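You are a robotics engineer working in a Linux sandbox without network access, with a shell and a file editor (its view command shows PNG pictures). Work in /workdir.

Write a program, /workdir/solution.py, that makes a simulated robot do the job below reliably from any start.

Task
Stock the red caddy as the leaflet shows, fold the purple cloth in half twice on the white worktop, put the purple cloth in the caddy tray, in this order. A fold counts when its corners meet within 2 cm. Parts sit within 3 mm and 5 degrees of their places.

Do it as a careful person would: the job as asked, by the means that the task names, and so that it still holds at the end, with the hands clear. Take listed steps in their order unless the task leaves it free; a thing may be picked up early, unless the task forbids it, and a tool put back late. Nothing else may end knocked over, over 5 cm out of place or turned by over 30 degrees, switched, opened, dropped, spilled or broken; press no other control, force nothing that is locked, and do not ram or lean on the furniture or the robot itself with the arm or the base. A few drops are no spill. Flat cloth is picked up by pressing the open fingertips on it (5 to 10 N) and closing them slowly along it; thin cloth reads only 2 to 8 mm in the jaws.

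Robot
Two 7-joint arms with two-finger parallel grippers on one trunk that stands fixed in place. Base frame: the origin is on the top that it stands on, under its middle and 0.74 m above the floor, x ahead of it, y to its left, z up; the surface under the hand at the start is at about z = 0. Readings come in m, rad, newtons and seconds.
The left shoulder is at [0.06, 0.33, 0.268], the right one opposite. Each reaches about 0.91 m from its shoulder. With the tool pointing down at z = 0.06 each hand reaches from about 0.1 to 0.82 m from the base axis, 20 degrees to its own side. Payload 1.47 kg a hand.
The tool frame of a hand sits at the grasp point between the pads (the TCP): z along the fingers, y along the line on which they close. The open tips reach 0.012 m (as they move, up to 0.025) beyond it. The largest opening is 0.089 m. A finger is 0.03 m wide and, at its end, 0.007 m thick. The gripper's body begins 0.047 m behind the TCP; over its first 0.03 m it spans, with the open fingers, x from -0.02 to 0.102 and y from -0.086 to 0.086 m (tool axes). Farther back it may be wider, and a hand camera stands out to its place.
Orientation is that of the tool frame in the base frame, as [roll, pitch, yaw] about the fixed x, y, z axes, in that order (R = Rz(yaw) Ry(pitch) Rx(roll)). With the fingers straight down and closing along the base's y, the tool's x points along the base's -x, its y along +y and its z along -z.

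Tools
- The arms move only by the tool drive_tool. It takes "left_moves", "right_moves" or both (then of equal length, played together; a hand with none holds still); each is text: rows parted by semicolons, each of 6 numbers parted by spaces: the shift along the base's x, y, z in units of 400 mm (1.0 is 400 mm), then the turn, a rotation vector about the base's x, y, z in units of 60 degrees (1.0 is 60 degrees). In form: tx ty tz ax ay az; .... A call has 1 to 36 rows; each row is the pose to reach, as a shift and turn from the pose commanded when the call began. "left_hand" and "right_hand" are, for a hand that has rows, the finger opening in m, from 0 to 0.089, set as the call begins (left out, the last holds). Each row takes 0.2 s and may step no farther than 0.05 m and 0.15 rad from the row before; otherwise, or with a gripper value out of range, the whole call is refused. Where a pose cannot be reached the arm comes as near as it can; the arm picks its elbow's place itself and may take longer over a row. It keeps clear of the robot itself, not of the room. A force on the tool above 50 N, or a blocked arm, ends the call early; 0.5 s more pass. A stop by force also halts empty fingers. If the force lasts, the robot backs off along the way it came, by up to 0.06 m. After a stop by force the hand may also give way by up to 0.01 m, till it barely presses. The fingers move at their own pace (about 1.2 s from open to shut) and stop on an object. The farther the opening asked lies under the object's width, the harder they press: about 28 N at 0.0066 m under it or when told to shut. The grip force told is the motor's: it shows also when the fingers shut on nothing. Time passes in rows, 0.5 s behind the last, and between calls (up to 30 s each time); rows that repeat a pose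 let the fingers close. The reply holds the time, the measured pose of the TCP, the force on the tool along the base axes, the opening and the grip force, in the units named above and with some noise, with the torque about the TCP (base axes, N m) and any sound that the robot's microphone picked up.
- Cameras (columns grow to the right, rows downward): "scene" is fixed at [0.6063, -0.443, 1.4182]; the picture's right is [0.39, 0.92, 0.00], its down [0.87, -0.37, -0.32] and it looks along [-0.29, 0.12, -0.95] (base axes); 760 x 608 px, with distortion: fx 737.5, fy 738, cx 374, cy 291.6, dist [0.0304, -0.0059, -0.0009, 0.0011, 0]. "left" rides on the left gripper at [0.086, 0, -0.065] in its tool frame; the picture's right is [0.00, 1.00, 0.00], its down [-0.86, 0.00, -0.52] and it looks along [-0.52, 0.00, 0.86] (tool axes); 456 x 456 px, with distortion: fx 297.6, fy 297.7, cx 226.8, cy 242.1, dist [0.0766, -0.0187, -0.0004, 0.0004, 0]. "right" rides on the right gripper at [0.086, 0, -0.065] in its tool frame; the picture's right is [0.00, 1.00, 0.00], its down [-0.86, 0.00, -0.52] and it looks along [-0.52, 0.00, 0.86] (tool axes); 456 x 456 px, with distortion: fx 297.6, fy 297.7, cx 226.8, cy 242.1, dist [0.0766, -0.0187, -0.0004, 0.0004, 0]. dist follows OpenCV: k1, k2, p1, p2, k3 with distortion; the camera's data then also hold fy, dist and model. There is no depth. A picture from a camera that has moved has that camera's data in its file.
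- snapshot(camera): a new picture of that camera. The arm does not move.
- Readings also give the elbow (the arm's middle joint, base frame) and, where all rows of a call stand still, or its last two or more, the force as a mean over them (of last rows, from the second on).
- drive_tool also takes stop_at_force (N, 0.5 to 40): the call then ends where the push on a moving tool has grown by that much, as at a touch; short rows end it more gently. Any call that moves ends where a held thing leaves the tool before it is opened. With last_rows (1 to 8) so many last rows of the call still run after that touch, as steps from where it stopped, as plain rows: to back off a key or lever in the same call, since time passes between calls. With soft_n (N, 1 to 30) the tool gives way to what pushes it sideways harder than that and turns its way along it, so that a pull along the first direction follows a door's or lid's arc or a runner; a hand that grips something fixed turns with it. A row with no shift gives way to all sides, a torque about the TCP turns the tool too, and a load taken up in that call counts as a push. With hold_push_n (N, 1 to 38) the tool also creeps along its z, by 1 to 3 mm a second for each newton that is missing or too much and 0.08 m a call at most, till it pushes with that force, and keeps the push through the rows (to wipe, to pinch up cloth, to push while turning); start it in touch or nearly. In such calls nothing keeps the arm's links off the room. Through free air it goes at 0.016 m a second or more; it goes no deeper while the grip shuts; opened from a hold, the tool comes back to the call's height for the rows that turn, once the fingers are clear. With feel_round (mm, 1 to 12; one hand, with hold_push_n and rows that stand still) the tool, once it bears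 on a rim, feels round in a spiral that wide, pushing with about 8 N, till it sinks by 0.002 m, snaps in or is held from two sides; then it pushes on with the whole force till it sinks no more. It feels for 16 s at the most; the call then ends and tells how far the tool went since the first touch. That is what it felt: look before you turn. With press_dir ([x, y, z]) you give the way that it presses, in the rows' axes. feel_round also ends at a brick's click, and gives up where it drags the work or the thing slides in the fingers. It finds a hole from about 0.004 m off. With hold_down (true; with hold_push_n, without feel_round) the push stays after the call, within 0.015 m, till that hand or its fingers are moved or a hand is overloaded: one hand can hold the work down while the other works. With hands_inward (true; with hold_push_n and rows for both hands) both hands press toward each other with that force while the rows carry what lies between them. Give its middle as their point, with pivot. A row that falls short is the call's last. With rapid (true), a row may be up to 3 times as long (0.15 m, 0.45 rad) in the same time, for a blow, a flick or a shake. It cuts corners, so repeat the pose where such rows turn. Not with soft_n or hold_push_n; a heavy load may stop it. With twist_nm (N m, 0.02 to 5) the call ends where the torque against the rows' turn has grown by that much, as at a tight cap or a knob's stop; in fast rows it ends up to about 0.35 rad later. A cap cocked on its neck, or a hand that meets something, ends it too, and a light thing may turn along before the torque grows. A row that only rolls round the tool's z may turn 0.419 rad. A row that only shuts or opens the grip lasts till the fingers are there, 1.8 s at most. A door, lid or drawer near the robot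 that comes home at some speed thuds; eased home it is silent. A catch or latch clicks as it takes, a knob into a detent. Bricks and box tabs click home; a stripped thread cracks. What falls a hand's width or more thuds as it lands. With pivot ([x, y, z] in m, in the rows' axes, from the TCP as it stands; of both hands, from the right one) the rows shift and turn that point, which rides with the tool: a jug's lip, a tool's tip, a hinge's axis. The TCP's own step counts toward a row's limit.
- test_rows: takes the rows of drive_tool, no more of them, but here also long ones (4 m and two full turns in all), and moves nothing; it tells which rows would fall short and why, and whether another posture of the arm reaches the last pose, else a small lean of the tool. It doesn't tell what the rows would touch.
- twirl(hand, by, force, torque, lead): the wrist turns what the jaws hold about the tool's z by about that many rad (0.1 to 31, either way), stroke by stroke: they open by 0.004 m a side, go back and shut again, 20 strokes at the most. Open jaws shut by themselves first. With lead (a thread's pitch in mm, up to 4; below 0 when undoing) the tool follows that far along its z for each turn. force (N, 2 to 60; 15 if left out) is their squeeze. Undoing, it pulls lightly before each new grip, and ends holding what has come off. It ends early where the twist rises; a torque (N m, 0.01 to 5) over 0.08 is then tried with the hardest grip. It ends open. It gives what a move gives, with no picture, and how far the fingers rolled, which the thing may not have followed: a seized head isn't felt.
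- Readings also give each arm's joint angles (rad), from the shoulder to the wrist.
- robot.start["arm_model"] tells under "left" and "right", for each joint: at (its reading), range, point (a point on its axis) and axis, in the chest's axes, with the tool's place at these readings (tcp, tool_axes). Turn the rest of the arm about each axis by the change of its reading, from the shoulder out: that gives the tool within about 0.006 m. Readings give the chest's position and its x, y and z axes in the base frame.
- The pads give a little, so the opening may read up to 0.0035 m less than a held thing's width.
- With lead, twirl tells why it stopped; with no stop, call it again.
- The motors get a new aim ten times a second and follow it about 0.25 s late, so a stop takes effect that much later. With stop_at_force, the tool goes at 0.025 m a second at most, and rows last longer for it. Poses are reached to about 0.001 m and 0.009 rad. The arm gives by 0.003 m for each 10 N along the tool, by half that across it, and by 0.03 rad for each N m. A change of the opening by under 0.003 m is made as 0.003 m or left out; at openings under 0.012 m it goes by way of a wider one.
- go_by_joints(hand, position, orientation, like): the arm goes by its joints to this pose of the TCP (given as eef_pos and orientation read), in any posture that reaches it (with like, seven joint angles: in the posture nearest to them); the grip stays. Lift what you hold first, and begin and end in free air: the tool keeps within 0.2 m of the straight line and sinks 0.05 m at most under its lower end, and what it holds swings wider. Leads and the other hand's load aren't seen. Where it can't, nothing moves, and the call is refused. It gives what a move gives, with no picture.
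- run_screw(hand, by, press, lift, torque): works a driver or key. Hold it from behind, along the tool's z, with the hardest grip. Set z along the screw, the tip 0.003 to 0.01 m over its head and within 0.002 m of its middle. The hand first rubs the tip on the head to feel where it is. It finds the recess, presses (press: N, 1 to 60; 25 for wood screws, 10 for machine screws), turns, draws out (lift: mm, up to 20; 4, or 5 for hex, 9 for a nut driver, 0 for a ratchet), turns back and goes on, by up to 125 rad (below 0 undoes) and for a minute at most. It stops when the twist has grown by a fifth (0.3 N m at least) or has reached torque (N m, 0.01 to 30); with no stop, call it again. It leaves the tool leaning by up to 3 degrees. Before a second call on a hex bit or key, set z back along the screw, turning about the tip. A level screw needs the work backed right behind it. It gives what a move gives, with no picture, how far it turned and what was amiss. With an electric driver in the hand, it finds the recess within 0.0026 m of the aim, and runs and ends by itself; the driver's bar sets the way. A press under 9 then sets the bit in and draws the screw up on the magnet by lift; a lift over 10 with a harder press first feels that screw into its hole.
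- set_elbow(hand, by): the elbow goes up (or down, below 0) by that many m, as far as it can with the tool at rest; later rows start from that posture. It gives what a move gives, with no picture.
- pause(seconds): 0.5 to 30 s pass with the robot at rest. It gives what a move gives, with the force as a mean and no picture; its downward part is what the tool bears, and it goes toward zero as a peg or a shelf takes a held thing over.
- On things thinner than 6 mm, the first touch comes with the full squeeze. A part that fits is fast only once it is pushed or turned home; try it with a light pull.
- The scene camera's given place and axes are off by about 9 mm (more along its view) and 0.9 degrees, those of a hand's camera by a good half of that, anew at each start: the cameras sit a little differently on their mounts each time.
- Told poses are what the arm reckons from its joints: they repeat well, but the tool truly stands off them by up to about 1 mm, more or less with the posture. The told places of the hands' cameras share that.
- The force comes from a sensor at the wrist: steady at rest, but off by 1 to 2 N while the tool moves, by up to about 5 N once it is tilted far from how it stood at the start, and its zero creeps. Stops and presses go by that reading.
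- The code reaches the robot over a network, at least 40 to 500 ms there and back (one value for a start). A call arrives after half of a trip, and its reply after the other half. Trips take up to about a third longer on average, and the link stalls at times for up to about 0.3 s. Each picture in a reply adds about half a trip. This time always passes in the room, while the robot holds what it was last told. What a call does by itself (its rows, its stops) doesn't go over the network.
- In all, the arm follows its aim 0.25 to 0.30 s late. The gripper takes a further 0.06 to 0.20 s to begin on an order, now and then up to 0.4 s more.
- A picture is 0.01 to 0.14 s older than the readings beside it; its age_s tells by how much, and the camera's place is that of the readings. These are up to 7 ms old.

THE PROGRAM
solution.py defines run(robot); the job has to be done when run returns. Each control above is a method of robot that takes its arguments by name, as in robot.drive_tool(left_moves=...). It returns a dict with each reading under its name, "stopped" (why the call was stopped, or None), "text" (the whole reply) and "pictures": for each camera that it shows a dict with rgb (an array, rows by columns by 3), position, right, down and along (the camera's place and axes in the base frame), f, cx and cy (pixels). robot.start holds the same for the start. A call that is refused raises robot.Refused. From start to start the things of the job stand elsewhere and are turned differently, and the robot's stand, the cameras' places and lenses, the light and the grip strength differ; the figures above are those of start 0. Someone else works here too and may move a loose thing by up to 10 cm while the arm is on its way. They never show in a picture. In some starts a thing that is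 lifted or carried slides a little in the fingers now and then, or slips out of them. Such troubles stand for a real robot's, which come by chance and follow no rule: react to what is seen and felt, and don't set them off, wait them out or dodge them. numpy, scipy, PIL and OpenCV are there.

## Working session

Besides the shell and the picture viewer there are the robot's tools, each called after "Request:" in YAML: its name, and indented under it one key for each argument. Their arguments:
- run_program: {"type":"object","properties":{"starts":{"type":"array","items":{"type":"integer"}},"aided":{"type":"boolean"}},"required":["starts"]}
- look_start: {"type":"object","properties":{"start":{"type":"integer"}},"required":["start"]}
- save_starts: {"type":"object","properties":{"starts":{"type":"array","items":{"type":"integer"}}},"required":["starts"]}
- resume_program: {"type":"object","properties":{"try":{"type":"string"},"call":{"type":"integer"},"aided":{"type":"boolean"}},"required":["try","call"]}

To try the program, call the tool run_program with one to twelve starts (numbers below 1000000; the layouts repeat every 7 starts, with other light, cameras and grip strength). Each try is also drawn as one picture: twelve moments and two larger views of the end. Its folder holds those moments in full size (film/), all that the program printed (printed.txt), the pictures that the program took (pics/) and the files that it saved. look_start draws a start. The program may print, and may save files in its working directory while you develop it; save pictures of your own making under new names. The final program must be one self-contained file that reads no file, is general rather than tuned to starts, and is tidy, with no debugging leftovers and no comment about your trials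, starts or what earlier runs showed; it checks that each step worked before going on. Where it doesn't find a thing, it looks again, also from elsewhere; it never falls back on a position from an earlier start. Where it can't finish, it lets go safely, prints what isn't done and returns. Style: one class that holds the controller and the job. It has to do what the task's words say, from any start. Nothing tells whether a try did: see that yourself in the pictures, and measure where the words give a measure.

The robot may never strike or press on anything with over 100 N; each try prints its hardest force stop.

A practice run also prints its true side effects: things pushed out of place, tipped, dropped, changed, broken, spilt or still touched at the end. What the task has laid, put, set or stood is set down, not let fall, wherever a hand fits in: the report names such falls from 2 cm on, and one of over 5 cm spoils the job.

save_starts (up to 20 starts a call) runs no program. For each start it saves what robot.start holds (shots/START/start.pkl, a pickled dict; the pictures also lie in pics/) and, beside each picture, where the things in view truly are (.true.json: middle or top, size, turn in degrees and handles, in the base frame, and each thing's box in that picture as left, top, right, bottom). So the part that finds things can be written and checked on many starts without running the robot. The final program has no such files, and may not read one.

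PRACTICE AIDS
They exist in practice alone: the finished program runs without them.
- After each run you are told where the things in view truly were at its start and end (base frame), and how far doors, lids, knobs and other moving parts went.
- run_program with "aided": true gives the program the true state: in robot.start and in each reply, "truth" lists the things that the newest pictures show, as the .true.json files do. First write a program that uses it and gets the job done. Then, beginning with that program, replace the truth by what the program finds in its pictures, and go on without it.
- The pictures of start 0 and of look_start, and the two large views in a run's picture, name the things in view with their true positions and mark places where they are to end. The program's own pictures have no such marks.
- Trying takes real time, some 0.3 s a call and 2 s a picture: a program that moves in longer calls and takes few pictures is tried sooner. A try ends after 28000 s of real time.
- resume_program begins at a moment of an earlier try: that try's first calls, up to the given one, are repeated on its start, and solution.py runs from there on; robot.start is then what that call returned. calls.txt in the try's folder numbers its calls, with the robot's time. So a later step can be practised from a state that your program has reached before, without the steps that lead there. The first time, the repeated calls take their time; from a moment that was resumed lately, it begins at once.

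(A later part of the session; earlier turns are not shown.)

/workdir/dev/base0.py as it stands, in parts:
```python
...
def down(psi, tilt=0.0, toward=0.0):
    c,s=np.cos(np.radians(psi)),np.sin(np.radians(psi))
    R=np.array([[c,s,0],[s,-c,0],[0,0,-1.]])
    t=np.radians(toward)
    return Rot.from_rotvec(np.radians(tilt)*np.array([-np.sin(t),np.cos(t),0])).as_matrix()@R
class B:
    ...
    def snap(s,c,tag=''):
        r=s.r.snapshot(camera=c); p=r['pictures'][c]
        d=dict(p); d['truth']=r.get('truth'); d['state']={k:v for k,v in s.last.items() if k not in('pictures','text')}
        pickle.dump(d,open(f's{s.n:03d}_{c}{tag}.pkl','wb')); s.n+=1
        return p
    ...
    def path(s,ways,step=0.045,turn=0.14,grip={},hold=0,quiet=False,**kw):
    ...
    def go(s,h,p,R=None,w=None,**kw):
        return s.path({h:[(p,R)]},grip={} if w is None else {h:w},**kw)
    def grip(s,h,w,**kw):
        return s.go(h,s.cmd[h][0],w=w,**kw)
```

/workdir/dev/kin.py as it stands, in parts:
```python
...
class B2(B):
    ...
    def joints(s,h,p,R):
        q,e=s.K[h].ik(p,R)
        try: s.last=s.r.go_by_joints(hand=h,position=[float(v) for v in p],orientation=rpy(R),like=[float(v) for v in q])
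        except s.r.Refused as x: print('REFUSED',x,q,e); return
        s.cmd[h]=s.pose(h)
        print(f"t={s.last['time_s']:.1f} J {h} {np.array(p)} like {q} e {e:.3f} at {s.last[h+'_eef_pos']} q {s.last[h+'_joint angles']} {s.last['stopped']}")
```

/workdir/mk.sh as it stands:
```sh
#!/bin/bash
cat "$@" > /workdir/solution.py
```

View /workdir/v/a.png

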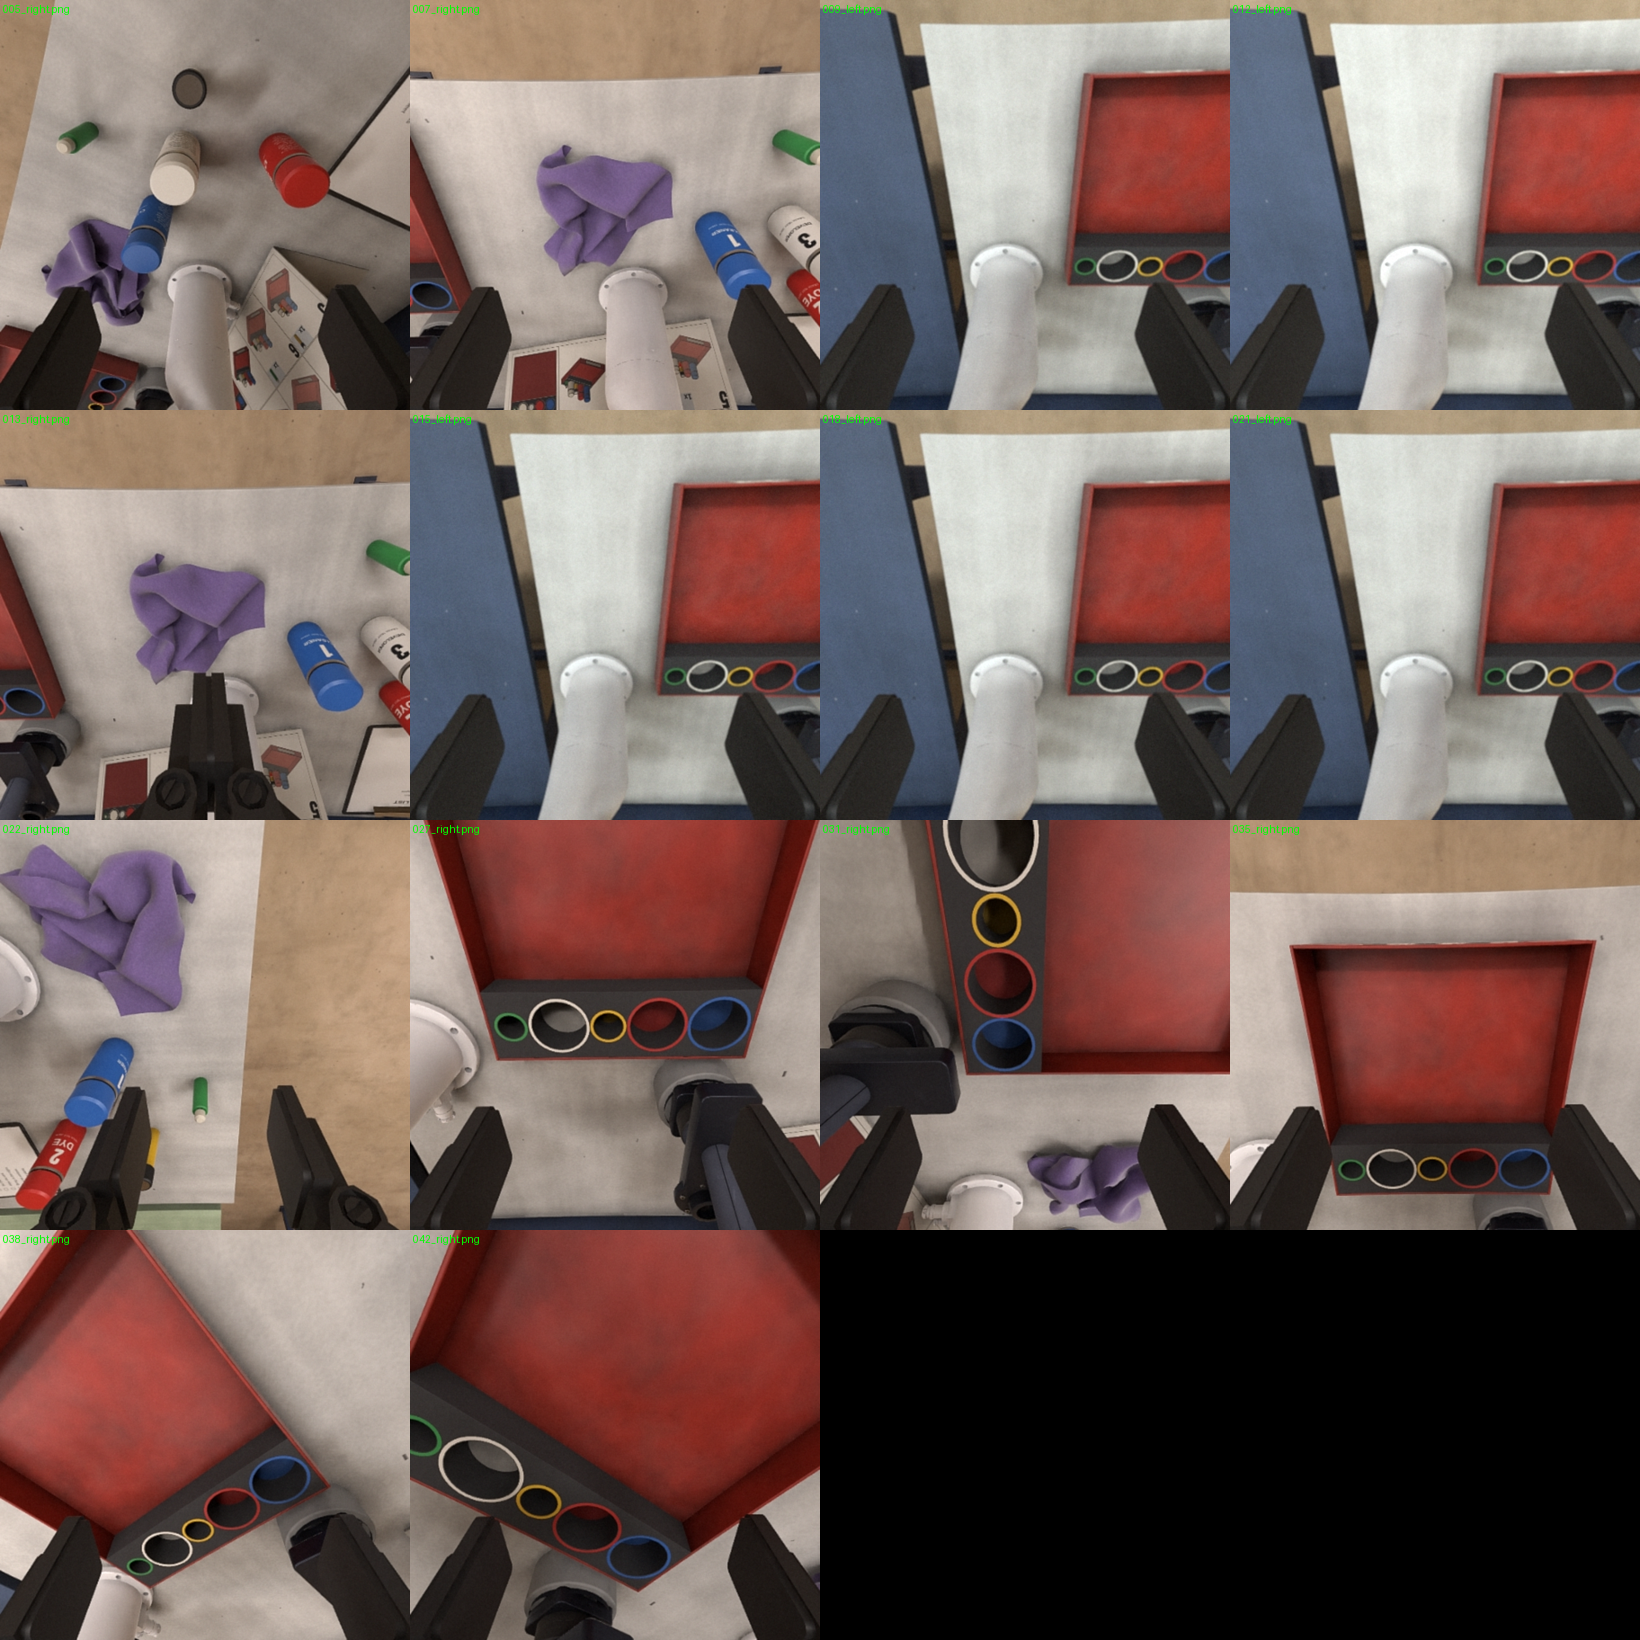

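```bash
cd /workdir; cat > dev/cam.py <<'EOF'
import numpy as np, cv2, pickle, glob
from scipy.spatial.transform import Rotation as Rot
np.set_printoptions(precision=4, suppress=True, linewidth=160)
class Cam:
    def __init__(s,d,cal=np.zeros(6)):
        s.rgb=d['rgb']; s.K=np.array([[d['f'],0,d['cx']],[0,d['fy'],d['cy']],[0,0,1]]); s.dist=np.array(d['dist'],float)
        R=Rot.from_matrix(np.array([d['right'],d['down'],d['along']]).T).as_matrix()
        s.p=np.array(d['position'])+R@cal[:3]; s.R=R@Rot.from_rotvec(cal[3:]).as_matrix()
    def proj(s,P):
        P=np.asarray(P,float); Q=(P.reshape(-1,3)-s.p)@s.R
        x=Q[:,0]/Q[:,2]; y=Q[:,1]/Q[:,2]; r=x*x+y*y; k1,k2,p1,p2,k3=s.dist
        g=1+k1*r+k2*r*r
        u=x*g+2*p1*x*y+p2*(r+2*x*x); v=y*g+p1*(r+2*y*y)+2*p2*x*y
        return np.c_[u*s.K[0,0]+s.K[0,2],v*s.K[1,1]+s.K[1,2]].reshape(P.shape[:-1]+(2,))
    def rays(s,uv):
        n=cv2.undistortPoints(np.asarray(uv,float).reshape(-1,1,2),s.K,s.dist).reshape(-1,2)
        d=np.c_[n,np.ones(len(n))]@s.R.T
        return d/np.linalg.norm(d,axis=1)[:,None]
    def plane(s,uv,z):
        d=s.rays(uv); return s.p+d*((z-s.p[2])/d[:,2])[:,None]
    def top(s,z,x0,x1,y0,y1,res=0.001):
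        X,Y=np.meshgrid(np.arange(x1,x0,-res),np.arange(y1,y0,-res),indexing='ij')
        uv=s.proj(np.dstack([X,Y,np.full_like(X,z)])).astype(np.float32)
        return cv2.remap(s.rgb,uv[...,0],uv[...,1],cv2.INTER_CUBIC)
def load(f): return pickle.load(open(f,'rb'))
def save(f,rgb): cv2.imwrite(f,np.ascontiguousarray(rgb[...,::-1]))
EOF
cat > /tmp/t.py <<'EOF'
exec(open('dev/cam.py').read())
fs=sorted(glob.glob('runs/004_start5/s*right.pkl')); print(fs)
a=[Cam(load(f)).top(0.0,0.1,0.38,-0.42,-0.14,0.0005) for f in fs[1:4]]
b=[Cam(load(f)).top(0.042,0.03,0.17,-0.05,0.23,0.0005) for f in fs[4:]]+[Cam(load(fs[5])).top(0.11,-0.03,0.11,-0.14,0.14,0.0005)]
save('v/a.png',np.vstack([np.hstack(a),np.hstack(b[:3]),np.hstack(b[3:])]))
EOF
python3 /tmp/t.py
```

```text
['runs/004_start5/s000_right.pkl', 'runs/004_start5/s001_right.pkl', 'runs/004_start5/s004_right.pkl', 'runs/004_start5/s008_right.pkl', 'runs/004_start5/s009_right.pkl', 'runs/004_start5/s010_right.pkl', 'runs/004_start5/s011_right.pkl', 'runs/004_start5/s012_right.pkl', 'runs/004_start5/s013_right.pkl']
```

View /workdir/v/a.png

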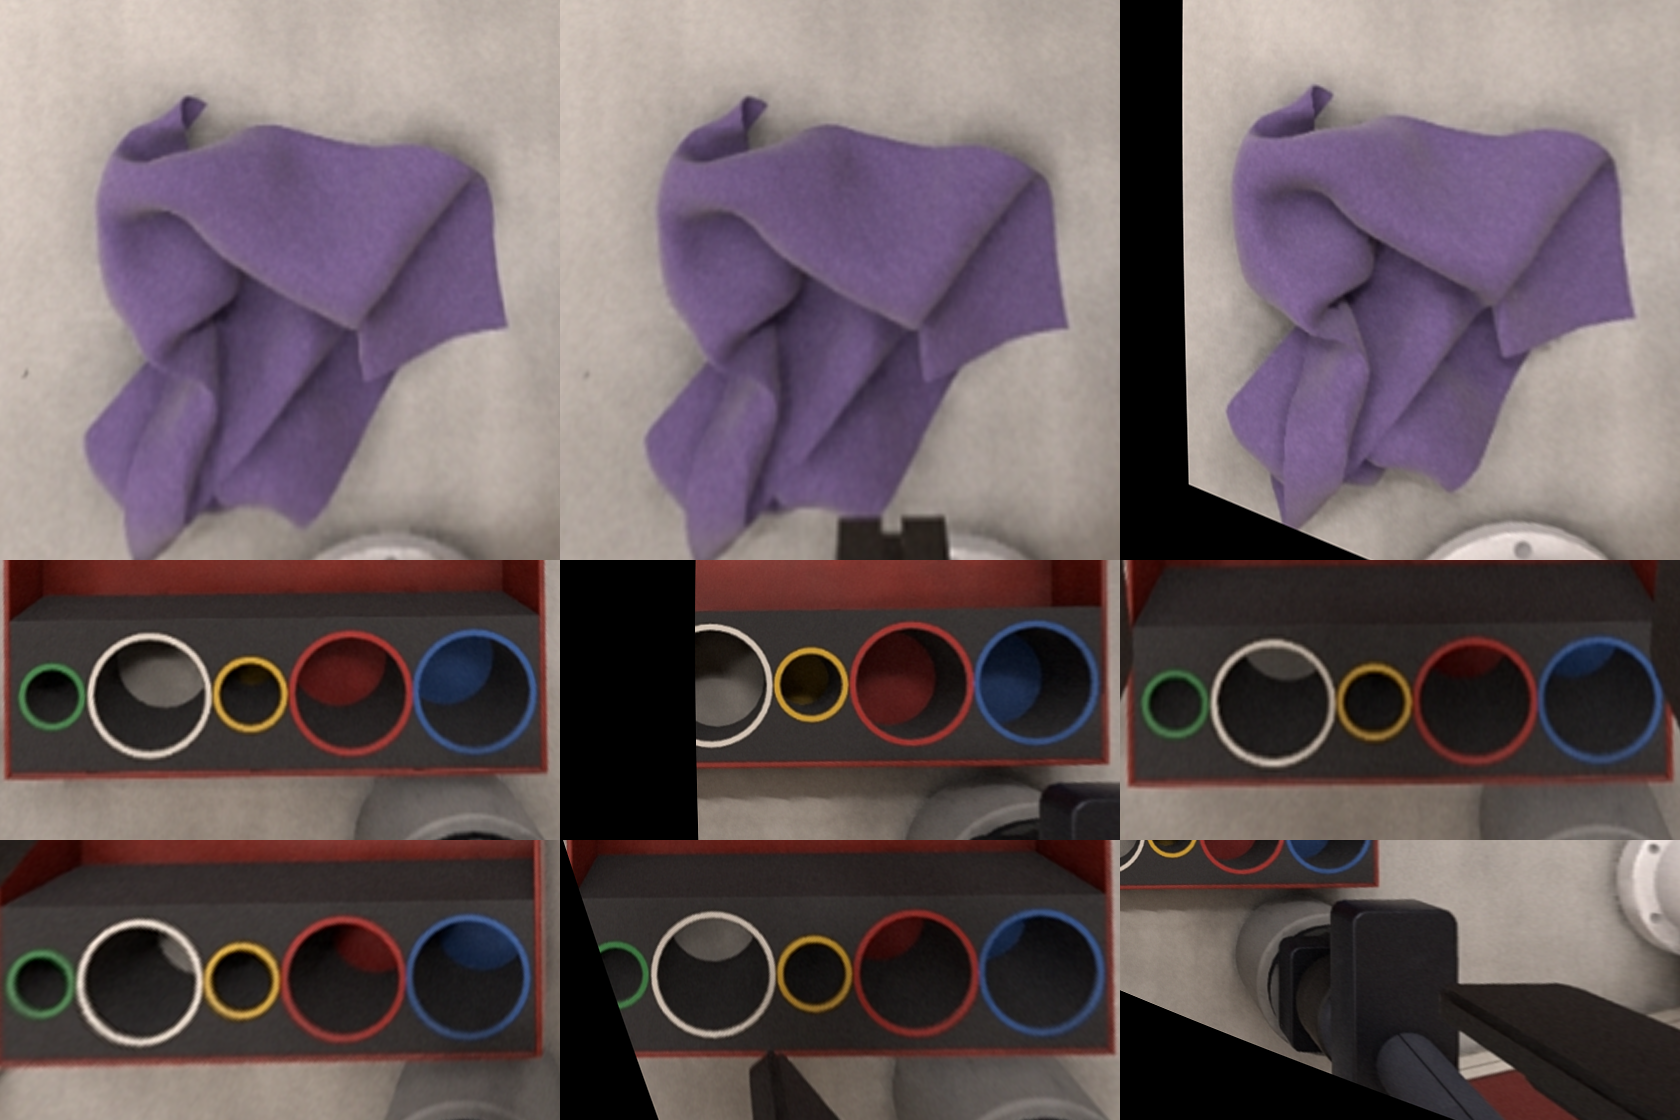

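```bash
cd /workdir; cat > /tmp/t.py <<'EOF'
exec(open('dev/cam.py').read())
out=[]
for i,h,ax in [(3,'left',0),(4,'left',0),(8,'left',0),(18,'left',0),(5,'right',1),(15,'left',1)]:
    d=load(f'shots/{i}/start.pkl'); c=Cam(d['pictures']['scene'])
    p=np.array(d[h+'_eef_pos']); R=Rot.from_euler('xyz',d[h+'_orientation']).as_matrix()
    Z,X=np.meshgrid(np.arange(-0.25,0.05,0.0005),np.arange(-0.13,0.13,0.0005),indexing='ij')
    P=np.dstack([X,0*X,Z]) if ax==0 else np.dstack([0*X,X,Z])
    uv=c.proj(P@R.T+p).astype(np.float32)
    im=cv2.remap(c.rgb,uv[...,0],uv[...,1],cv2.INTER_CUBIC)
    for k in range(0,600,100): im[k,::3]=(0,255,0)
    for k in range(60,520,100): im[::3,k]=(0,255,0)
    out.append(im)
save('v/a.png',np.vstack([np.hstack(out[:3]),np.hstack(out[3:])]))
EOF
python3 /tmp/t.py
```

```text
(no output)
```

View /workdir/v/a.png

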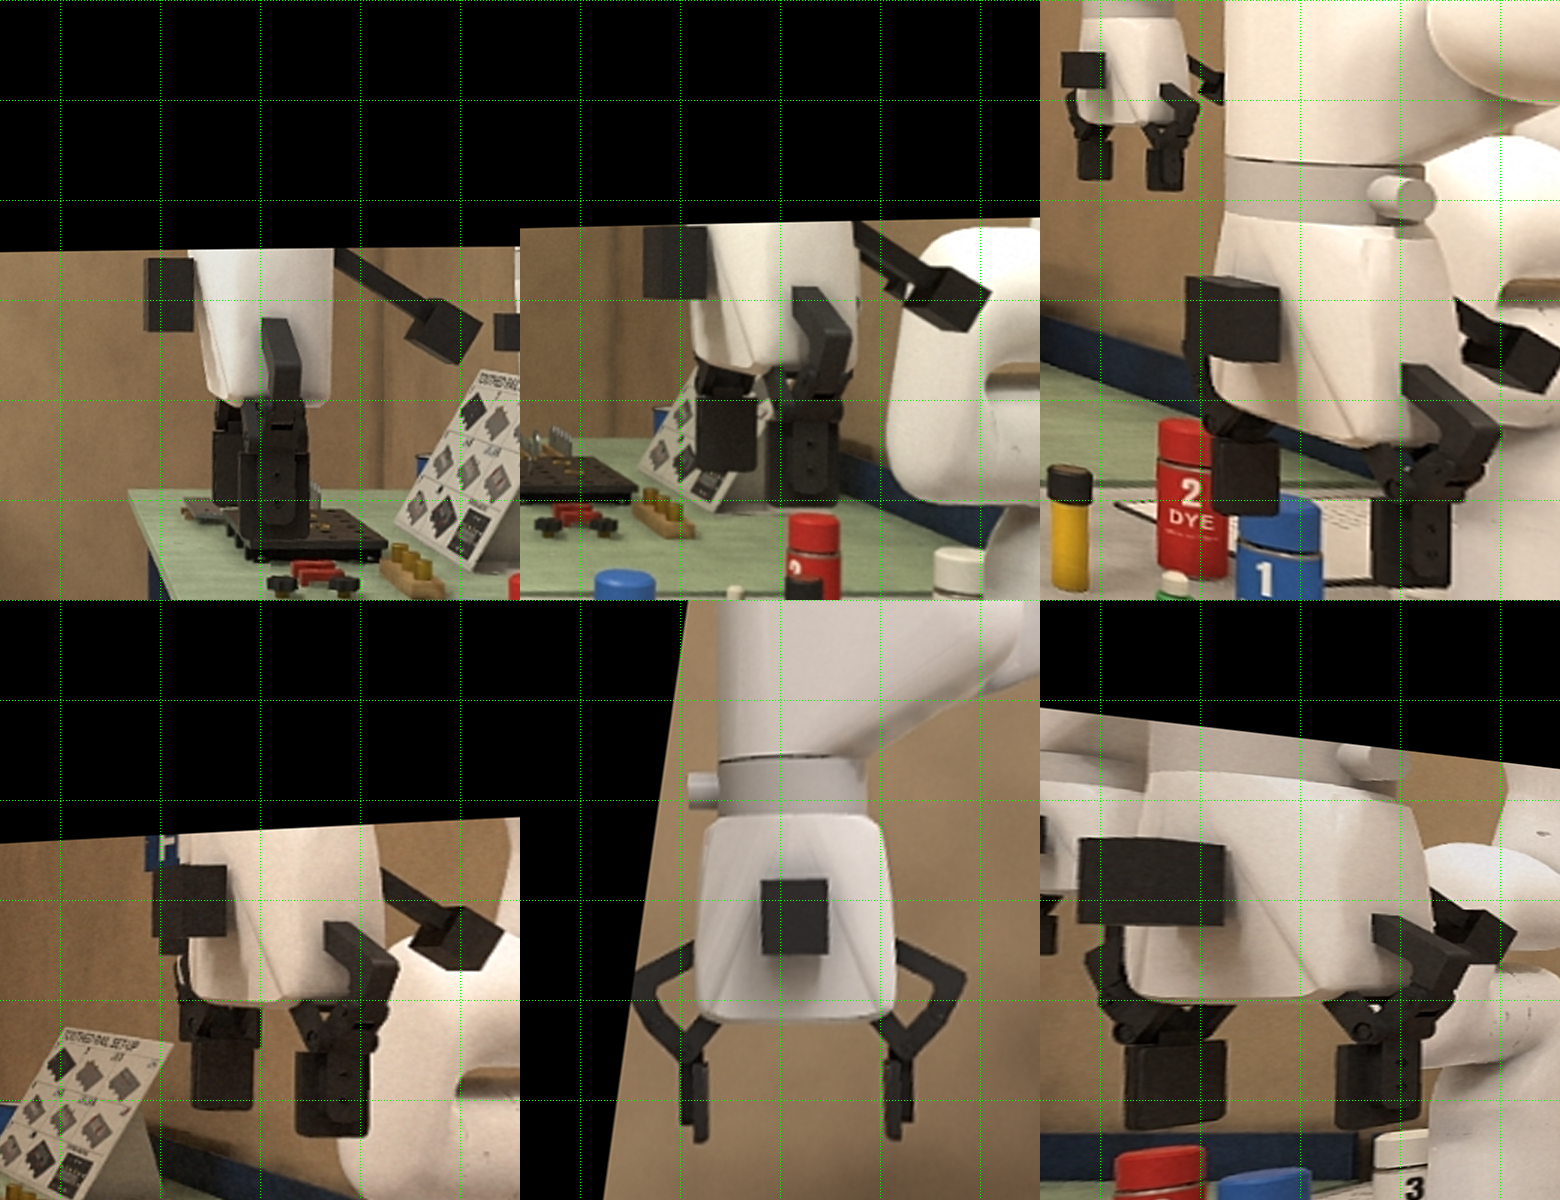

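```bash
cd /workdir; cat > /tmp/t.py <<'EOF'
exec(open('dev/cam.py').read())
from scipy.optimize import least_squares
from scipy.ndimage import map_coordinates
fs=sorted(glob.glob('runs/004_start5/s*right.pkl'))[4:]
D=[load(f) for f in fs]
rings=np.array([[0.104,-0.006,0.029],[0.104,0.055,0.029],[0.104,0.105,0.017],[0.104,0.155,0.029],[0.104,0.204,0.015]])
def ringpts(c,ring,z,search):
    a=np.linspace(0,2*np.pi,48,endpoint=False); u=np.c_[np.cos(a),np.sin(a),0*a]
    v=c.rgb.max(2).astype(float)
    def samp(P):
        uv=c.proj(P); return map_coordinates(v,[uv[...,1],uv[...,0]],order=1,cval=np.nan)
    best=None
    for dx in np.arange(-search,search+1e-6,0.001):
        for dy in np.arange(-search,search+1e-6,0.001):
            C=np.array([ring[0]+dx,ring[1]+dy,z])
            s=np.clip(samp(C+u*ring[2])-np.maximum(samp(C+u*(ring[2]+0.003)),samp(C+u*(ring[2]-0.003))),-10,30).mean()
            if np.isfinite(s) and (best is None or s>best[0]): best=(s,C)
    if best is None or best[0]<10: return None
    C=best[1]; rr=ring[2]+np.arange(-0.0035,0.0036,0.00025)
    pr=samp(C+u[:,None]*rr[None,:,None])
    out=[];W=[]
    for k in range(48):
        p=pr[k]; m=p.max(); lo=max(p[0],p[-1])
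        if lo>0.7*m or not np.isfinite(m): continue
        w=np.clip(p-lo,0,None); out.append(C+u[k]*(w@rr)/w.sum()); W.append((p>(m+lo)/2).sum()*0.25)
    print(np.round(best[0]),len(out),np.median(W),end=' | ')
    return c.proj(np.array(out))
obs=[]
for i,d in enumerate(D):
    for j,r in enumerate(rings):
        uv=ringpts(Cam(d),r,0.042,0.01)
        if uv is not None: obs.append((i,j,uv))
    print()
def res(x):
    cams=[Cam(d,x[:6]) for d in D]; R=x[7:].reshape(5,3)
    return np.concatenate([np.linalg.norm(cams[i].plane(uv,x[6])[:,:2]-R[j,:2],axis=1)-R[j,2] for i,j,uv in obs]+[x[:3]*0.05,x[3:6]*0.03])
s=least_squares(res,np.r_[np.zeros(6),0.042,rings.ravel()],loss='soft_l1',f_scale=0.0003,x_scale=0.001)
print(s.x[:7]); print(s.x[7:].reshape(5,3)); print(np.std(s.fun))
k=0
for i,j,uv in obs:
    P=Cam(D[i],s.x[:6]).plane(uv,s.x[6])[:,:2]; A=np.c_[2*P,np.ones(len(P))]; c=np.linalg.lstsq(A,(P**2).sum(1),rcond=None)[0][:2]
    print(i,j,(c-s.x[7:].reshape(5,3)[j,:2])*1000)
EOF
python3 /tmp/t.py
```

```text
28.0 45 3.0 | 29.0 42 3.125 | 29.0 41 3.0 | 30.0 46 3.0 | 30.0 45 2.75 | 
28.0 45 3.0 | 29.0 44 3.0 | 30.0 41 3.0 | 
24.0 45 3.25 | 24.0 41 3.0 | 29.0 42 3.25 | 29.0 48 3.0 | 28.0 43 3.0 | 
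25.0 45 3.0 | 26.0 44 3.0 | 29.0 41 3.25 | 30.0 46 3.0 | 27.0 43 3.0 | 
21.0 45 3.0 | 25.0 43 3.0 | 29.0 42 3.0 | 30.0 45 3.0 | 
[-0.0005 -0.0019  0.0034  0.0087 -0.0057  0.0092  0.0407]
[[ 0.1073 -0.0035  0.029 ]
 [ 0.1072  0.0576  0.0291]
 [ 0.1072  0.107   0.0169]
 [ 0.1071  0.1566  0.0291]
 [ 0.1071  0.2047  0.015 ]]
0.00010424067749310836
0 0 [-0.0677 -0.0521]
0 1 [-0.1142 -0.0526]
0 2 [-0.046  -0.0517]
0 3 [-0.014  -0.0398]
0 4 [-0.057  -0.0532]
1 0 [-0.0203  0.0297]
1 1 [0.0528 0.0012]
1 2 [0.0825 0.0482]
2 0 [ 0.0263 -0.1699]
2 1 [ 0.0343 -0.1234]
2 2 [-0.0166 -0.1053]
2 3 [-0.0325 -0.0611]
2 4 [-0.006  -0.0352]
3 0 [ 0.0707 -0.0191]
3 1 [0.0636 0.0288]
3 2 [0.0466 0.0276]
3 3 [0.0846 0.1054]
3 4 [0.0619 0.0912]
4 0 [0.0017 0.2299]
4 1 [-0.0326  0.1341]
4 2 [-0.0684  0.0855]
4 3 [-0.038   0.0105]
```

```bash
cd /workdir; cat > dev/e3.py <<'EOF'
PARTS=[('cleaner can',0.134,0.052,-0.0035,0.016),('dye can',0.134,0.052,0.0575,0.016),('developer can',0.134,0.052,0.1565,0.016),('pocket lamp',0.104,0.034,0.107,0.004),('marking crayon',0.086,0.024,0.2045,0.005)]
def run(robot):
    b=B2(robot)
    T={t['name']:t for t in robot.start['truth']}
    b.joints('left',[0.3,0.5,0.3],down(0))
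    b.joints('right',[0.25,-0.6,0.33],down(-55))
    T.update({t['name']:t for t in robot.snapshot(camera='right')['truth']})
    for name,H,D,sy,dep in PARTS:
        c=np.array(T[name]['centre'][:2]); d=c-[0.06,-0.33]; r=np.linalg.norm(d); az=np.degrees(np.arctan2(d[1],d[0]))
        t=0 if r>0.24 else 12 if r>0.19 else 22
        if name=='marking crayon': t=max(t,12)
        R=down(az,t,az); off=-R[:,2]*0.008; off[2]=0
        p=np.r_[c,H-dep]+off
        up=p+[0,0,0.16]; 
        if r<0.22: up[:2]+=d/r*0.04
        b.joints('right',up,R)
        b.go('right',p+[0,0,0.06],R,w=min(0.089,D+0.025))
        b.snap('right')
        b.go('right',p,R,step=0.02)
        b.grip('right',0.0,hold=3); print(b.last['right_gripper_force'])
        b.path({'right':[(p+[0,0,0.06],R),(up,R)]},step=0.03)
        b.snap('right')
        R=down(90,t,90); off=-R[:,2]*0.008; off[2]=0
        s=np.array([0.107,sy,H-dep])+off
        b.joints('right',s+[0.06,0,0.17],R)
        b.path({'right':[(s+[0,0,0.15],R),(s+[0,0,0.052],R)]},step=0.03,hold=2)
        b.snap('right')
        b.go('right',s+[0,0,0.0],R,step=0.005,stop_at_force=5)
        print(b.last['text'])
        b.grip('right',D+0.012,hold=3)
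        b.path({'right':[(s+[0,0,0.07],R),(s+[0.08,0,0.15],R)]})
        print([t for t in robot.snapshot(camera='right')['truth'] if t['name']==name])
    b.joints('right',[0.35,-0.3,0.3],down(0))
    b.grip('right',0.089)
    b.snap('right')
EOF
./mk.sh dev/base0.py dev/model.py dev/kin.py dev/e3.py
```

```text
(no output)
```

Request:
run_program:
  starts: [3]
  aided: true

```text
start 3: the program ran to its end; ended at 125 s after 76 calls; force stops 0; side effects: none; picture: runs/005_start3/film.png
truly, at the start (base frame, m): cleaner can middle [0.204, -0.557, 0.067], turned 148.0 degrees; dye can middle [0.107, -0.674, 0.067], turned 88.0 degrees; developer can middle [0.173, -0.39, 0.067], turned 120.0 degrees; pocket lamp middle [0.205, -0.682, 0.052], turned 96.0 degrees; marking crayon middle [0.367, -0.449, 0.043], turned 64.0 degrees; purple cloth middle [0.227, -0.266, 0.019], its own corners [[0.198, -0.319, 0.001], [0.143, -0.22, 0.001], [0.334, -0.243, 0.001], [0.223, -0.389, 0.002]], 28% lying open; white worktop top [0.044, -0.24, 0.0], turned 90.0 degrees; caddy tray top [0.255, 0.095, 0.004], turned 90.0 degrees; clipboard middle [-0.148, -0.73, 0.009], turned 94.0 degrees; red caddy middle [0.217, 0.095, 0.021], turned 90.0 degrees
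truly, at the end (base frame, m): cleaner can middle [0.107, -0.002, 0.071], turned -64.0 degrees; dye can middle [0.107, 0.057, 0.071], turned -104.0 degrees; developer can middle [0.274, -0.005, 0.029], turned -86.0 degrees; pocket lamp middle [0.135, 0.107, 0.094], turned -92.0 degrees; marking crayon middle [0.345, 0.114, 0.016], turned 0.0 degrees; purple cloth middle [0.227, -0.266, 0.019], its own corners [[0.198, -0.319, 0.001], [0.143, -0.22, 0.001], [0.334, -0.243, 0.001], [0.223, -0.389, 0.002]], 28% lying open; white worktop top [0.044, -0.24, 0.0], turned 90.0 degrees; caddy tray top [0.255, 0.095, 0.004], turned 90.0 degrees
1, -0.2] w 0.024 q [-0.368, -0.051, 0.0, 2.538, 0.0, 0.864, 0.002] stop None
27.7
t=108.3 right to [ 0.3686 -0.4496  0.241 ] at [0.369, -0.4493, 0.2417] rot_err 0.001 F [0.4, 0.2, -0.6] w 0.024 q [-0.36, -0.302, -0.007, 2.279, -0.002, 1.374, 0.003] stop None
REFUSED it found no way there; nothing moved [ 1.3909  0.4362 -0.      1.3668 -0.0371  1.5447 -0.1751] 1.7043636100333503e-06
t=114.0 right to [0.107  0.2062 0.133 ] at [0.1396, 0.1264, 0.2332] rot_err 0.238 F [0.2, 0.0, -1.0] w 0.024 q [0.478, 0.25, 1.009, 1.819, -0.182, 1.4, 0.215] stop None
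t=115.3 right to [0.107  0.2062 0.081 ] at [0.1398, 0.126, 0.232] rot_err 0.240 F [0.2, 0.0, -1.0] w 0.024 q [0.478, 0.25, 1.009, 1.824, -0.182, 1.396, 0.215] stop None
time_s: 115.3
left_eef_pos: [0.3, 0.5002, 0.2997]
left_orientation: [3.142, -0.002, 0.001]
left_ft_force: [-0.3, 0.2, 0.5]
left_ft_torque: [-0.03, -0.03, 0.0]
left_width: 0.0888
left_gripper_force: 0.1
left_joint angles: [-0.597, -0.641, -0.016, 2.398, -0.009, 1.382, -0.606]
left_elbow: [-0.0501, 0.256, 0.534]
right_eef_pos: [0.1398, 0.126, 0.232]
right_orientation: [3.14, 0.207, 1.33]
right_ft_force: [0.2, 0.0, -1.0]
right_ft_torque: [-0.03, 0.04, -0.01]
right_width: 0.024
right_gripper_force: 27.7
right_joint angles: [0.478, 0.25, 1.009, 1.824, -0.182, 1.396, 0.215]
right_elbow: [0.1281, -0.245, 0.5449]
right hand out of reach, approached as far as the arm can: row 1 (row 1: the arm would meet the other arm; short by 0.004 m and 0.0 rad)
right joints allow a turn about the tool's z of: [2.967, 0.0]
chest position: [0.0002, 0.0001, 0.268]
chest axes: [[1.0, 0.0, 0.0], [0.0, 1.0, 0.0], [0.0, 0.0, 1.0]]
t=117.0 right to [0.107  0.2062 0.081 ] at [0.1398, 0.126, 0.2319] rot_err 0.240 F [0.1, 0.0, -0.6] w 0.0356 q [0.478, 0.25, 1.009, 1.824, -0.182, 1.396, 0.215] stop None
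t=118.8 right to [0.187  0.2062 0.231 ] at [0.2204, 0.1255, 0.3815] rot_err 0.241 F [0.5, 0.0, -0.4] w 0.0356 q [0.513, 0.372, 0.988, 1.253, -0.286, 1.878, 0.11] stop None
[{'name': 'marking crayon', 'centre': [0.345, 0.114, 0.016], 'size': [0.024, 0.024, 0.086], 'yaw': 0.0, 'tilt': 90, 'foot_top_z': [0.001, 0.031]}]
t=122.1 J right [ 0.35 -0.3   0.3 ] like [ 0.1029 -0.6502  0.      2.4044  0.      1.3874  0.1029] e 0.000 at [0.3505, -0.2993, 0.2996] q [0.086, -0.646, 0.016, 2.402, 0.009, 1.388, 0.094] None
t=124.6 right to [ 0.3505 -0.2993  0.2996] at [0.3501, -0.3002, 0.2995] rot_err 0.000 F [0.6, 0.0, -0.2] w 0.0888 q [0.086, -0.648, 0.014, 2.403, 0.007, 1.388, 0.093] stop None
```

```bash
cd /workdir; cat runs/005*/printed.txt | grep -v -e ^left -e ^chest -e ^time_s -e ^right_e -e ^right_[ojfwg] | cut -c1-230
```

```text
t=2.7 J left [0.3 0.5 0.3] like [-0.6165 -0.6404 -0.      2.3983 -0.      1.3837 -0.6163] e 0.000 at [0.2996, 0.5003, 0.2998] q [-0.599, -0.639, -0.014, 2.396, -0.009, 1.386, -0.607] None
t=5.5 J right [ 0.25 -0.6   0.33] like [-0.9581 -0.506   0.      2.2224  0.0001  1.4252  0.0018] e 0.000 at [0.25, -0.5999, 0.3304] q [-0.96, -0.51, 0.005, 2.225, -0.002, 1.422, 0.003] None
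t=7.1 J right [ 0.204 -0.557  0.278] like [-1.0062 -0.7382  0.      2.5182  0.      1.3615 -0.0007] e 0.000 at [0.204, -0.5568, 0.2782] q [-0.977, -0.744, -0.021, 2.52, -0.016, 1.36, 0.016] None
t=8.4 right to [ 0.204 -0.557  0.178] at [0.2042, -0.5569, 0.1776] rot_err 0.004 F [0.1, 0.2, -0.7] w 0.0768 q [-0.967, -0.672, -0.035, 2.77, -0.028, 1.049, 0.023] stop None
t=10.1 right to [ 0.204 -0.557  0.118] at [0.2041, -0.5567, 0.1181] rot_err 0.003 F [0.0, 0.1, 0.3] w 0.0768 q [-0.962, -0.55, -0.045, 2.882, -0.035, 0.812, 0.026] stop None
t=12.4 right to [ 0.204 -0.557  0.118] at [0.2039, -0.5566, 0.1181] rot_err 0.003 F [0.1, 0.0, 0.1] w 0.0512 q [-0.962, -0.55, -0.049, 2.882, -0.035, 0.812, 0.024] stop None
27.4
t=14.4 right to [ 0.204 -0.557  0.278] at [0.2038, -0.5573, 0.278] rot_err 0.003 F [0.1, -0.1, -1.8] w 0.0512 q [-0.965, -0.735, -0.031, 2.515, -0.021, 1.365, 0.017] stop None
t=18.1 J right [ 0.167  -0.0035  0.288 ] like [ 1.2547 -0.4609  0.      2.3085  0.0001  1.2939 -0.3161] e 0.000 at [0.1667, -0.0033, 0.2881] q [1.246, -0.459, 0.005, 2.306, 0.007, 1.297, -0.321] None
t=21.1 right to [ 0.107  -0.0035  0.17  ] at [0.1074, -0.004, 0.17] rot_err 0.006 F [0.0, 0.0, -2.0] w 0.0496 q [1.278, -0.412, 0.145, 2.613, 0.068, 0.937, -0.202] stop None
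t=24.4 right to [ 0.107  -0.0035  0.118 ] at [0.1077, -0.0032, 0.1266] rot_err 0.006 F [0.1, -0.2, -1.9] w 0.0496 q [1.269, -0.319, 0.162, 2.679, 0.068, 0.782, -0.199] stop stopped in row 11 (right hand): the force on the tool cha
right joints allow a turn about the tool's z of: [4.014, -3.665]
stopped in row 11 (right hand): the force on the tool changed by as much as was asked; the commanded pose now lies on the row's line, as far along as the tool got
t=26.3 right to [ 0.1077 -0.0032  0.1266] at [0.1074, -0.0037, 0.1267] rot_err 0.002 F [0.1, 0.1, 0.1] w 0.064 q [1.269, -0.323, 0.162, 2.681, 0.07, 0.782, -0.199] stop None
t=28.1 right to [ 0.187  -0.0035  0.268 ] at [0.1869, -0.0046, 0.2676] rot_err 0.005 F [-0.2, 0.0, -0.4] w 0.064 q [1.168, -0.436, 0.028, 2.347, 0.01, 1.227, -0.379] stop None
[{'name': 'cleaner can', 'centre': [0.107, -0.002, 0.071], 'size': [0.052, 0.052, 0.134], 'yaw': -64.0, 'tilt': 0, 'foot_top_z': [0.004, 0.138]}]
t=32.2 J right [ 0.107 -0.674  0.278] like [-1.4355 -0.4446  0.      2.3246  0.0001  1.2615 -0.0005] e 0.000 at [0.1069, -0.674, 0.278] q [-1.389, -0.442, -0.038, 2.321, -0.017, 1.265, 0.019] None
t=33.5 right to [ 0.107 -0.674  0.178] at [0.1072, -0.6733, 0.1779] rot_err 0.003 F [0.0, 0.1, -0.1] w 0.0768 q [-1.37, -0.356, -0.061, 2.546, -0.028, 0.953, 0.026] stop None
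t=35.1 right to [ 0.107 -0.674  0.118] at [0.1071, -0.6741, 0.1181] rot_err 0.002 F [0.0, -0.1, 0.3] w 0.0768 q [-1.358, -0.236, -0.079, 2.635, -0.028, 0.742, 0.023] stop None
t=37.5 right to [ 0.107 -0.674  0.118] at [0.1071, -0.674, 0.1183] rot_err 0.004 F [0.5, 0.0, 0.1] w 0.0512 q [-1.358, -0.237, -0.079, 2.637, -0.03, 0.742, 0.019] stop None
26.8
t=39.4 right to [ 0.107 -0.674  0.278] at [0.1073, -0.674, 0.2775] rot_err 0.005 F [0.1, 0.1, -2.3] w 0.0512 q [-1.372, -0.443, -0.052, 2.323, -0.024, 1.264, 0.019] stop None
t=43.6 J right [0.167  0.0575 0.288 ] like [ 1.3019 -0.2584 -0.      2.1372  0.0001  1.2627 -0.2689] e 0.000 at [0.1663, 0.0577, 0.2879] q [1.253, -0.258, 0.045, 2.138, 0.012, 1.262, -0.278] None
t=46.2 right to [0.107  0.0575 0.17  ] at [0.1076, 0.0572, 0.1703] rot_err 0.004 F [0.2, -0.2, -1.8] w 0.0504 q [1.281, -0.192, 0.164, 2.419, 0.038, 0.913, -0.157] stop None
t=49.7 right to [0.107  0.0575 0.118 ] at [0.1072, 0.0575, 0.123] rot_err 0.006 F [0.0, -0.2, -1.8] w 0.0504 q [1.271, -0.103, 0.18, 2.484, 0.024, 0.761, -0.143] stop stopped in row 11 (right hand): the force on the tool changed b
right joints allow a turn about the tool's z of: [3.142, -2.967]
stopped in row 11 (right hand): the force on the tool changed by as much as was asked; the commanded pose now lies on the row's line, as far along as the tool got
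t=51.7 right to [0.1072 0.0575 0.123 ] at [0.1078, 0.0571, 0.1229] rot_err 0.000 F [0.2, -0.1, 0.0] w 0.064 q [1.269, -0.103, 0.178, 2.484, 0.024, 0.761, -0.147] stop None
t=53.4 right to [0.187  0.0575 0.268 ] at [0.1875, 0.0572, 0.2677] rot_err 0.005 F [-0.1, -0.1, 0.2] w 0.064 q [1.169, -0.23, 0.075, 2.169, 0.021, 1.204, -0.332] stop None
[{'name': 'dye can', 'centre': [0.107, 0.057, 0.071], 'size': [0.052, 0.052, 0.134], 'yaw': -104.0, 'tilt': 0, 'foot_top_z': [0.004, 0.138]}]
t=56.7 J right [ 0.211  -0.4102  0.278 ] like [-0.4886 -0.7372  0.      2.4877 -0.0002  1.775  -0.0006] e 0.000 at [0.2109, -0.4101, 0.2778] q [-0.471, -0.738, -0.012, 2.489, -0.005, 1.773, 0.01] None
t=58.0 right to [ 0.1756 -0.3914  0.178 ] at [0.1755, -0.391, 0.1775] rot_err 0.003 F [-0.3, 0.7, -0.8] w 0.0768 q [-0.466, -0.885, -0.017, 2.848, -0.009, 1.562, 0.016] stop None
t=59.6 right to [ 0.1756 -0.3914  0.118 ] at [0.1755, -0.3907, 0.1185] rot_err 0.002 F [0.1, 0.6, -0.6] w 0.0768 q [-0.464, -0.791, -0.024, 2.981, -0.014, 1.335, 0.017] stop None
t=62.2 right to [ 0.1756 -0.3914  0.118 ] at [0.1753, -0.3907, 0.1186] rot_err 0.003 F [0.0, 0.5, -0.3] w 0.0516 q [-0.464, -0.794, -0.023, 2.981, -0.014, 1.337, 0.017] stop None
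27.3
t=64.2 right to [ 0.211  -0.4102  0.278 ] at [0.2109, -0.41, 0.2787] rot_err 0.003 F [0.2, 0.5, -2.6] w 0.0516 q [-0.471, -0.738, -0.01, 2.487, -0.005, 1.777, 0.01] stop None
t=68.2 J right [0.167  0.1595 0.288 ] like [ 1.3915  0.4356 -0.      1.2625 -0.0689  1.8213 -0.1836] e 0.000 at [0.1675, 0.1594, 0.2876] q [1.365, 0.438, 0.033, 1.26, -0.079, 1.822, -0.18] None
t=69.9 right to [0.107  0.1595 0.17  ] at [0.1645, 0.1593, 0.2868] rot_err 0.003 F [0.1, 0.3, -2.7] w 0.0504 q [1.368, 0.435, 0.037, 1.267, -0.077, 1.819, -0.173] stop None
t=71.3 right to [0.107  0.1595 0.118 ] at [0.1645, 0.1589, 0.2853] rot_err 0.003 F [0.3, 0.3, -2.8] w 0.0504 q [1.368, 0.433, 0.037, 1.274, -0.077, 1.813, -0.173] stop None
right hand out of reach, approached as far as the arm can: row 2 (row 2: the arm would meet the other arm; short by 0.008 m and 0.0 rad)
right joints allow a turn about the tool's z of: [0.0, 0.0]
t=73.3 right to [0.107  0.1595 0.118 ] at [0.1645, 0.1589, 0.2853] rot_err 0.003 F [0.3, 0.4, -0.8] w 0.064 q [1.368, 0.433, 0.037, 1.274, -0.077, 1.813, -0.173] stop None
t=74.9 right to [0.187  0.1595 0.268 ] at [0.1999, 0.1593, 0.3909] rot_err 0.003 F [0.3, 0.0, -1.2] w 0.064 q [1.346, 0.78, 0.002, 0.38, -0.117, 2.349, -0.293] stop None
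[{'name': 'developer can', 'centre': [0.274, -0.005, 0.029], 'size': [0.052, 0.052, 0.134], 'yaw': -86.0, 'tilt': 90, 'foot_top_z': [-0.008, 0.067]}]
t=79.7 J right [ 0.205 -0.682  0.26 ] like [-1.1805 -0.3189 -0.      2.2722  0.0001  1.1882 -0.0005] e 0.000 at [0.2055, -0.6822, 0.2608] q [-1.171, -0.321, -0.007, 2.274, -0.002, 1.185, 0.003] None
t=81.1 right to [ 0.205 -0.682  0.16 ] at [0.2056, -0.6819, 0.1596] rot_err 0.003 F [0.1, 0.1, 0.2] w 0.0588 q [-1.154, -0.201, -0.024, 2.464, -0.005, 0.883, 0.007] stop None
t=82.7 right to [ 0.205 -0.682  0.1  ] at [0.2051, -0.6817, 0.0996] rot_err 0.003 F [0.3, -0.1, 0.0] w 0.0588 q [-1.143, -0.077, -0.035, 2.538, -0.003, 0.684, 0.003] stop None
t=84.9 right to [ 0.205 -0.682  0.1  ] at [0.2049, -0.6816, 0.0996] rot_err 0.002 F [0.0, -0.2, 0.3] w 0.0336 q [-1.145, -0.079, -0.035, 2.539, -0.003, 0.682, 0.003] stop None
28.1
t=86.8 right to [ 0.205 -0.682  0.26 ] at [0.2053, -0.6812, 0.2595] rot_err 0.003 F [0.2, 0.0, -1.4] w 0.0336 q [-1.178, -0.318, 0.0, 2.272, 0.0, 1.19, 0.002] stop None
t=90.8 J right [0.167 0.107 0.27 ] like [ 1.3311 -0.0905 -0.      2.0203  0.0001  1.2117 -0.2397] e 0.000 at [0.1674, 0.1074, 0.2696] q [1.227, -0.086, 0.101, 2.016, 0.007, 1.215, -0.246] None
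t=91.9 right to [0.107 0.107 0.152] at [0.133, 0.1072, 0.2593] rot_err 0.002 F [0.0, 0.5, -0.9] w 0.0336 q [1.253, -0.108, 0.145, 2.068, 0.019, 1.18, -0.182] stop None
t=94.0 right to [0.107 0.107 0.1  ] at [0.1328, 0.1072, 0.259] rot_err 0.004 F [0.2, -0.1, -0.9] w 0.0336 q [1.251, -0.108, 0.145, 2.07, 0.021, 1.18, -0.182] stop None
right hand out of reach, approached as far as the arm can: row 1 (row 1: the arm would meet the other arm; short by 0.005 m and 0.0 rad)
right joints allow a turn about the tool's z of: [3.142, 0.0]
t=95.9 right to [0.107 0.107 0.1  ] at [0.1328, 0.1072, 0.2589] rot_err 0.004 F [0.3, -0.1, -0.1] w 0.0464 q [1.251, -0.108, 0.145, 2.07, 0.021, 1.178, -0.182] stop None
t=97.8 right to [0.187 0.107 0.25 ] at [0.2136, 0.1066, 0.409] rot_err 0.006 F [0.1, -0.1, 0.0] w 0.0464 q [1.15, -0.014, 0.079, 1.534, 0.005, 1.621, -0.34] stop None
[{'name': 'pocket lamp', 'centre': [0.135, 0.107, 0.094], 'size': [0.034, 0.034, 0.104], 'yaw': -92.0, 'tilt': 0, 'foot_top_z': [0.042, 0.146]}]
t=101.0 J right [ 0.3686 -0.4496  0.241 ] like [-0.3701 -0.3032 -0.      2.2831 -0.      1.3711 -0.0003] e 0.000 at [0.3678, -0.4501, 0.2403] q [-0.379, -0.305, 0.007, 2.286, 0.002, 1.37, -0.002] None
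t=102.3 right to [ 0.3686 -0.4496  0.141 ] at [0.3691, -0.449, 0.1412] rot_err 0.002 F [0.1, 0.5, -0.6] w 0.0492 q [-0.372, -0.178, 0.003, 2.466, 0.0, 1.065, 0.002] stop None
t=104.2 right to [ 0.3686 -0.4496  0.081 ] at [0.3689, -0.449, 0.0815] rot_err 0.002 F [0.4, 0.1, -0.6] w 0.0492 q [-0.368, -0.049, 0.0, 2.536, 0.0, 0.866, 0.002] stop None
t=106.3 right to [ 0.3686 -0.4496  0.081 ] at [0.369, -0.449, 0.0818] rot_err 0.001 F [0.3, 0.1, -0.2] w 0.024 q [-0.368, -0.051, 0.0, 2.538, 0.0, 0.864, 0.002] stop None
27.7
t=108.3 right to [ 0.3686 -0.4496  0.241 ] at [0.369, -0.4493, 0.2417] rot_err 0.001 F [0.4, 0.2, -0.6] w 0.024 q [-0.36, -0.302, -0.007, 2.279, -0.002, 1.374, 0.003] stop None
REFUSED it found no way there; nothing moved [ 1.3909  0.4362 -0.      1.3668 -0.0371  1.5447 -0.1751] 1.7043636100333503e-06
t=114.0 right to [0.107  0.2062 0.133 ] at [0.1396, 0.1264, 0.2332] rot_err 0.238 F [0.2, 0.0, -1.0] w 0.024 q [0.478, 0.25, 1.009, 1.819, -0.182, 1.4, 0.215] stop None
t=115.3 right to [0.107  0.2062 0.081 ] at [0.1398, 0.126, 0.232] rot_err 0.240 F [0.2, 0.0, -1.0] w 0.024 q [0.478, 0.25, 1.009, 1.824, -0.182, 1.396, 0.215] stop None
right hand out of reach, approached as far as the arm can: row 1 (row 1: the arm would meet the other arm; short by 0.004 m and 0.0 rad)
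right joints allow a turn about the tool's z of: [2.967, 0.0]
t=117.0 right to [0.107  0.2062 0.081 ] at [0.1398, 0.126, 0.2319] rot_err 0.240 F [0.1, 0.0, -0.6] w 0.0356 q [0.478, 0.25, 1.009, 1.824, -0.182, 1.396, 0.215] stop None
t=118.8 right to [0.187  0.2062 0.231 ] at [0.2204, 0.1255, 0.3815] rot_err 0.241 F [0.5, 0.0, -0.4] w 0.0356 q [0.513, 0.372, 0.988, 1.253, -0.286, 1.878, 0.11] stop None
[{'name': 'marking crayon', 'centre': [0.345, 0.114, 0.016], 'size': [0.024, 0.024, 0.086], 'yaw': 0.0, 'tilt': 90, 'foot_top_z': [0.001, 0.031]}]
t=122.1 J right [ 0.35 -0.3   0.3 ] like [ 0.1029 -0.6502  0.      2.4044  0.      1.3874  0.1029] e 0.000 at [0.3505, -0.2993, 0.2996] q [0.086, -0.646, 0.016, 2.402, 0.009, 1.388, 0.094] None
t=124.6 right to [ 0.3505 -0.2993  0.2996] at [0.3501, -0.3002, 0.2995] rot_err 0.000 F [0.6, 0.0, -0.2] w 0.0888 q [0.086, -0.648, 0.014, 2.403, 0.007, 1.388, 0.093] stop None
```

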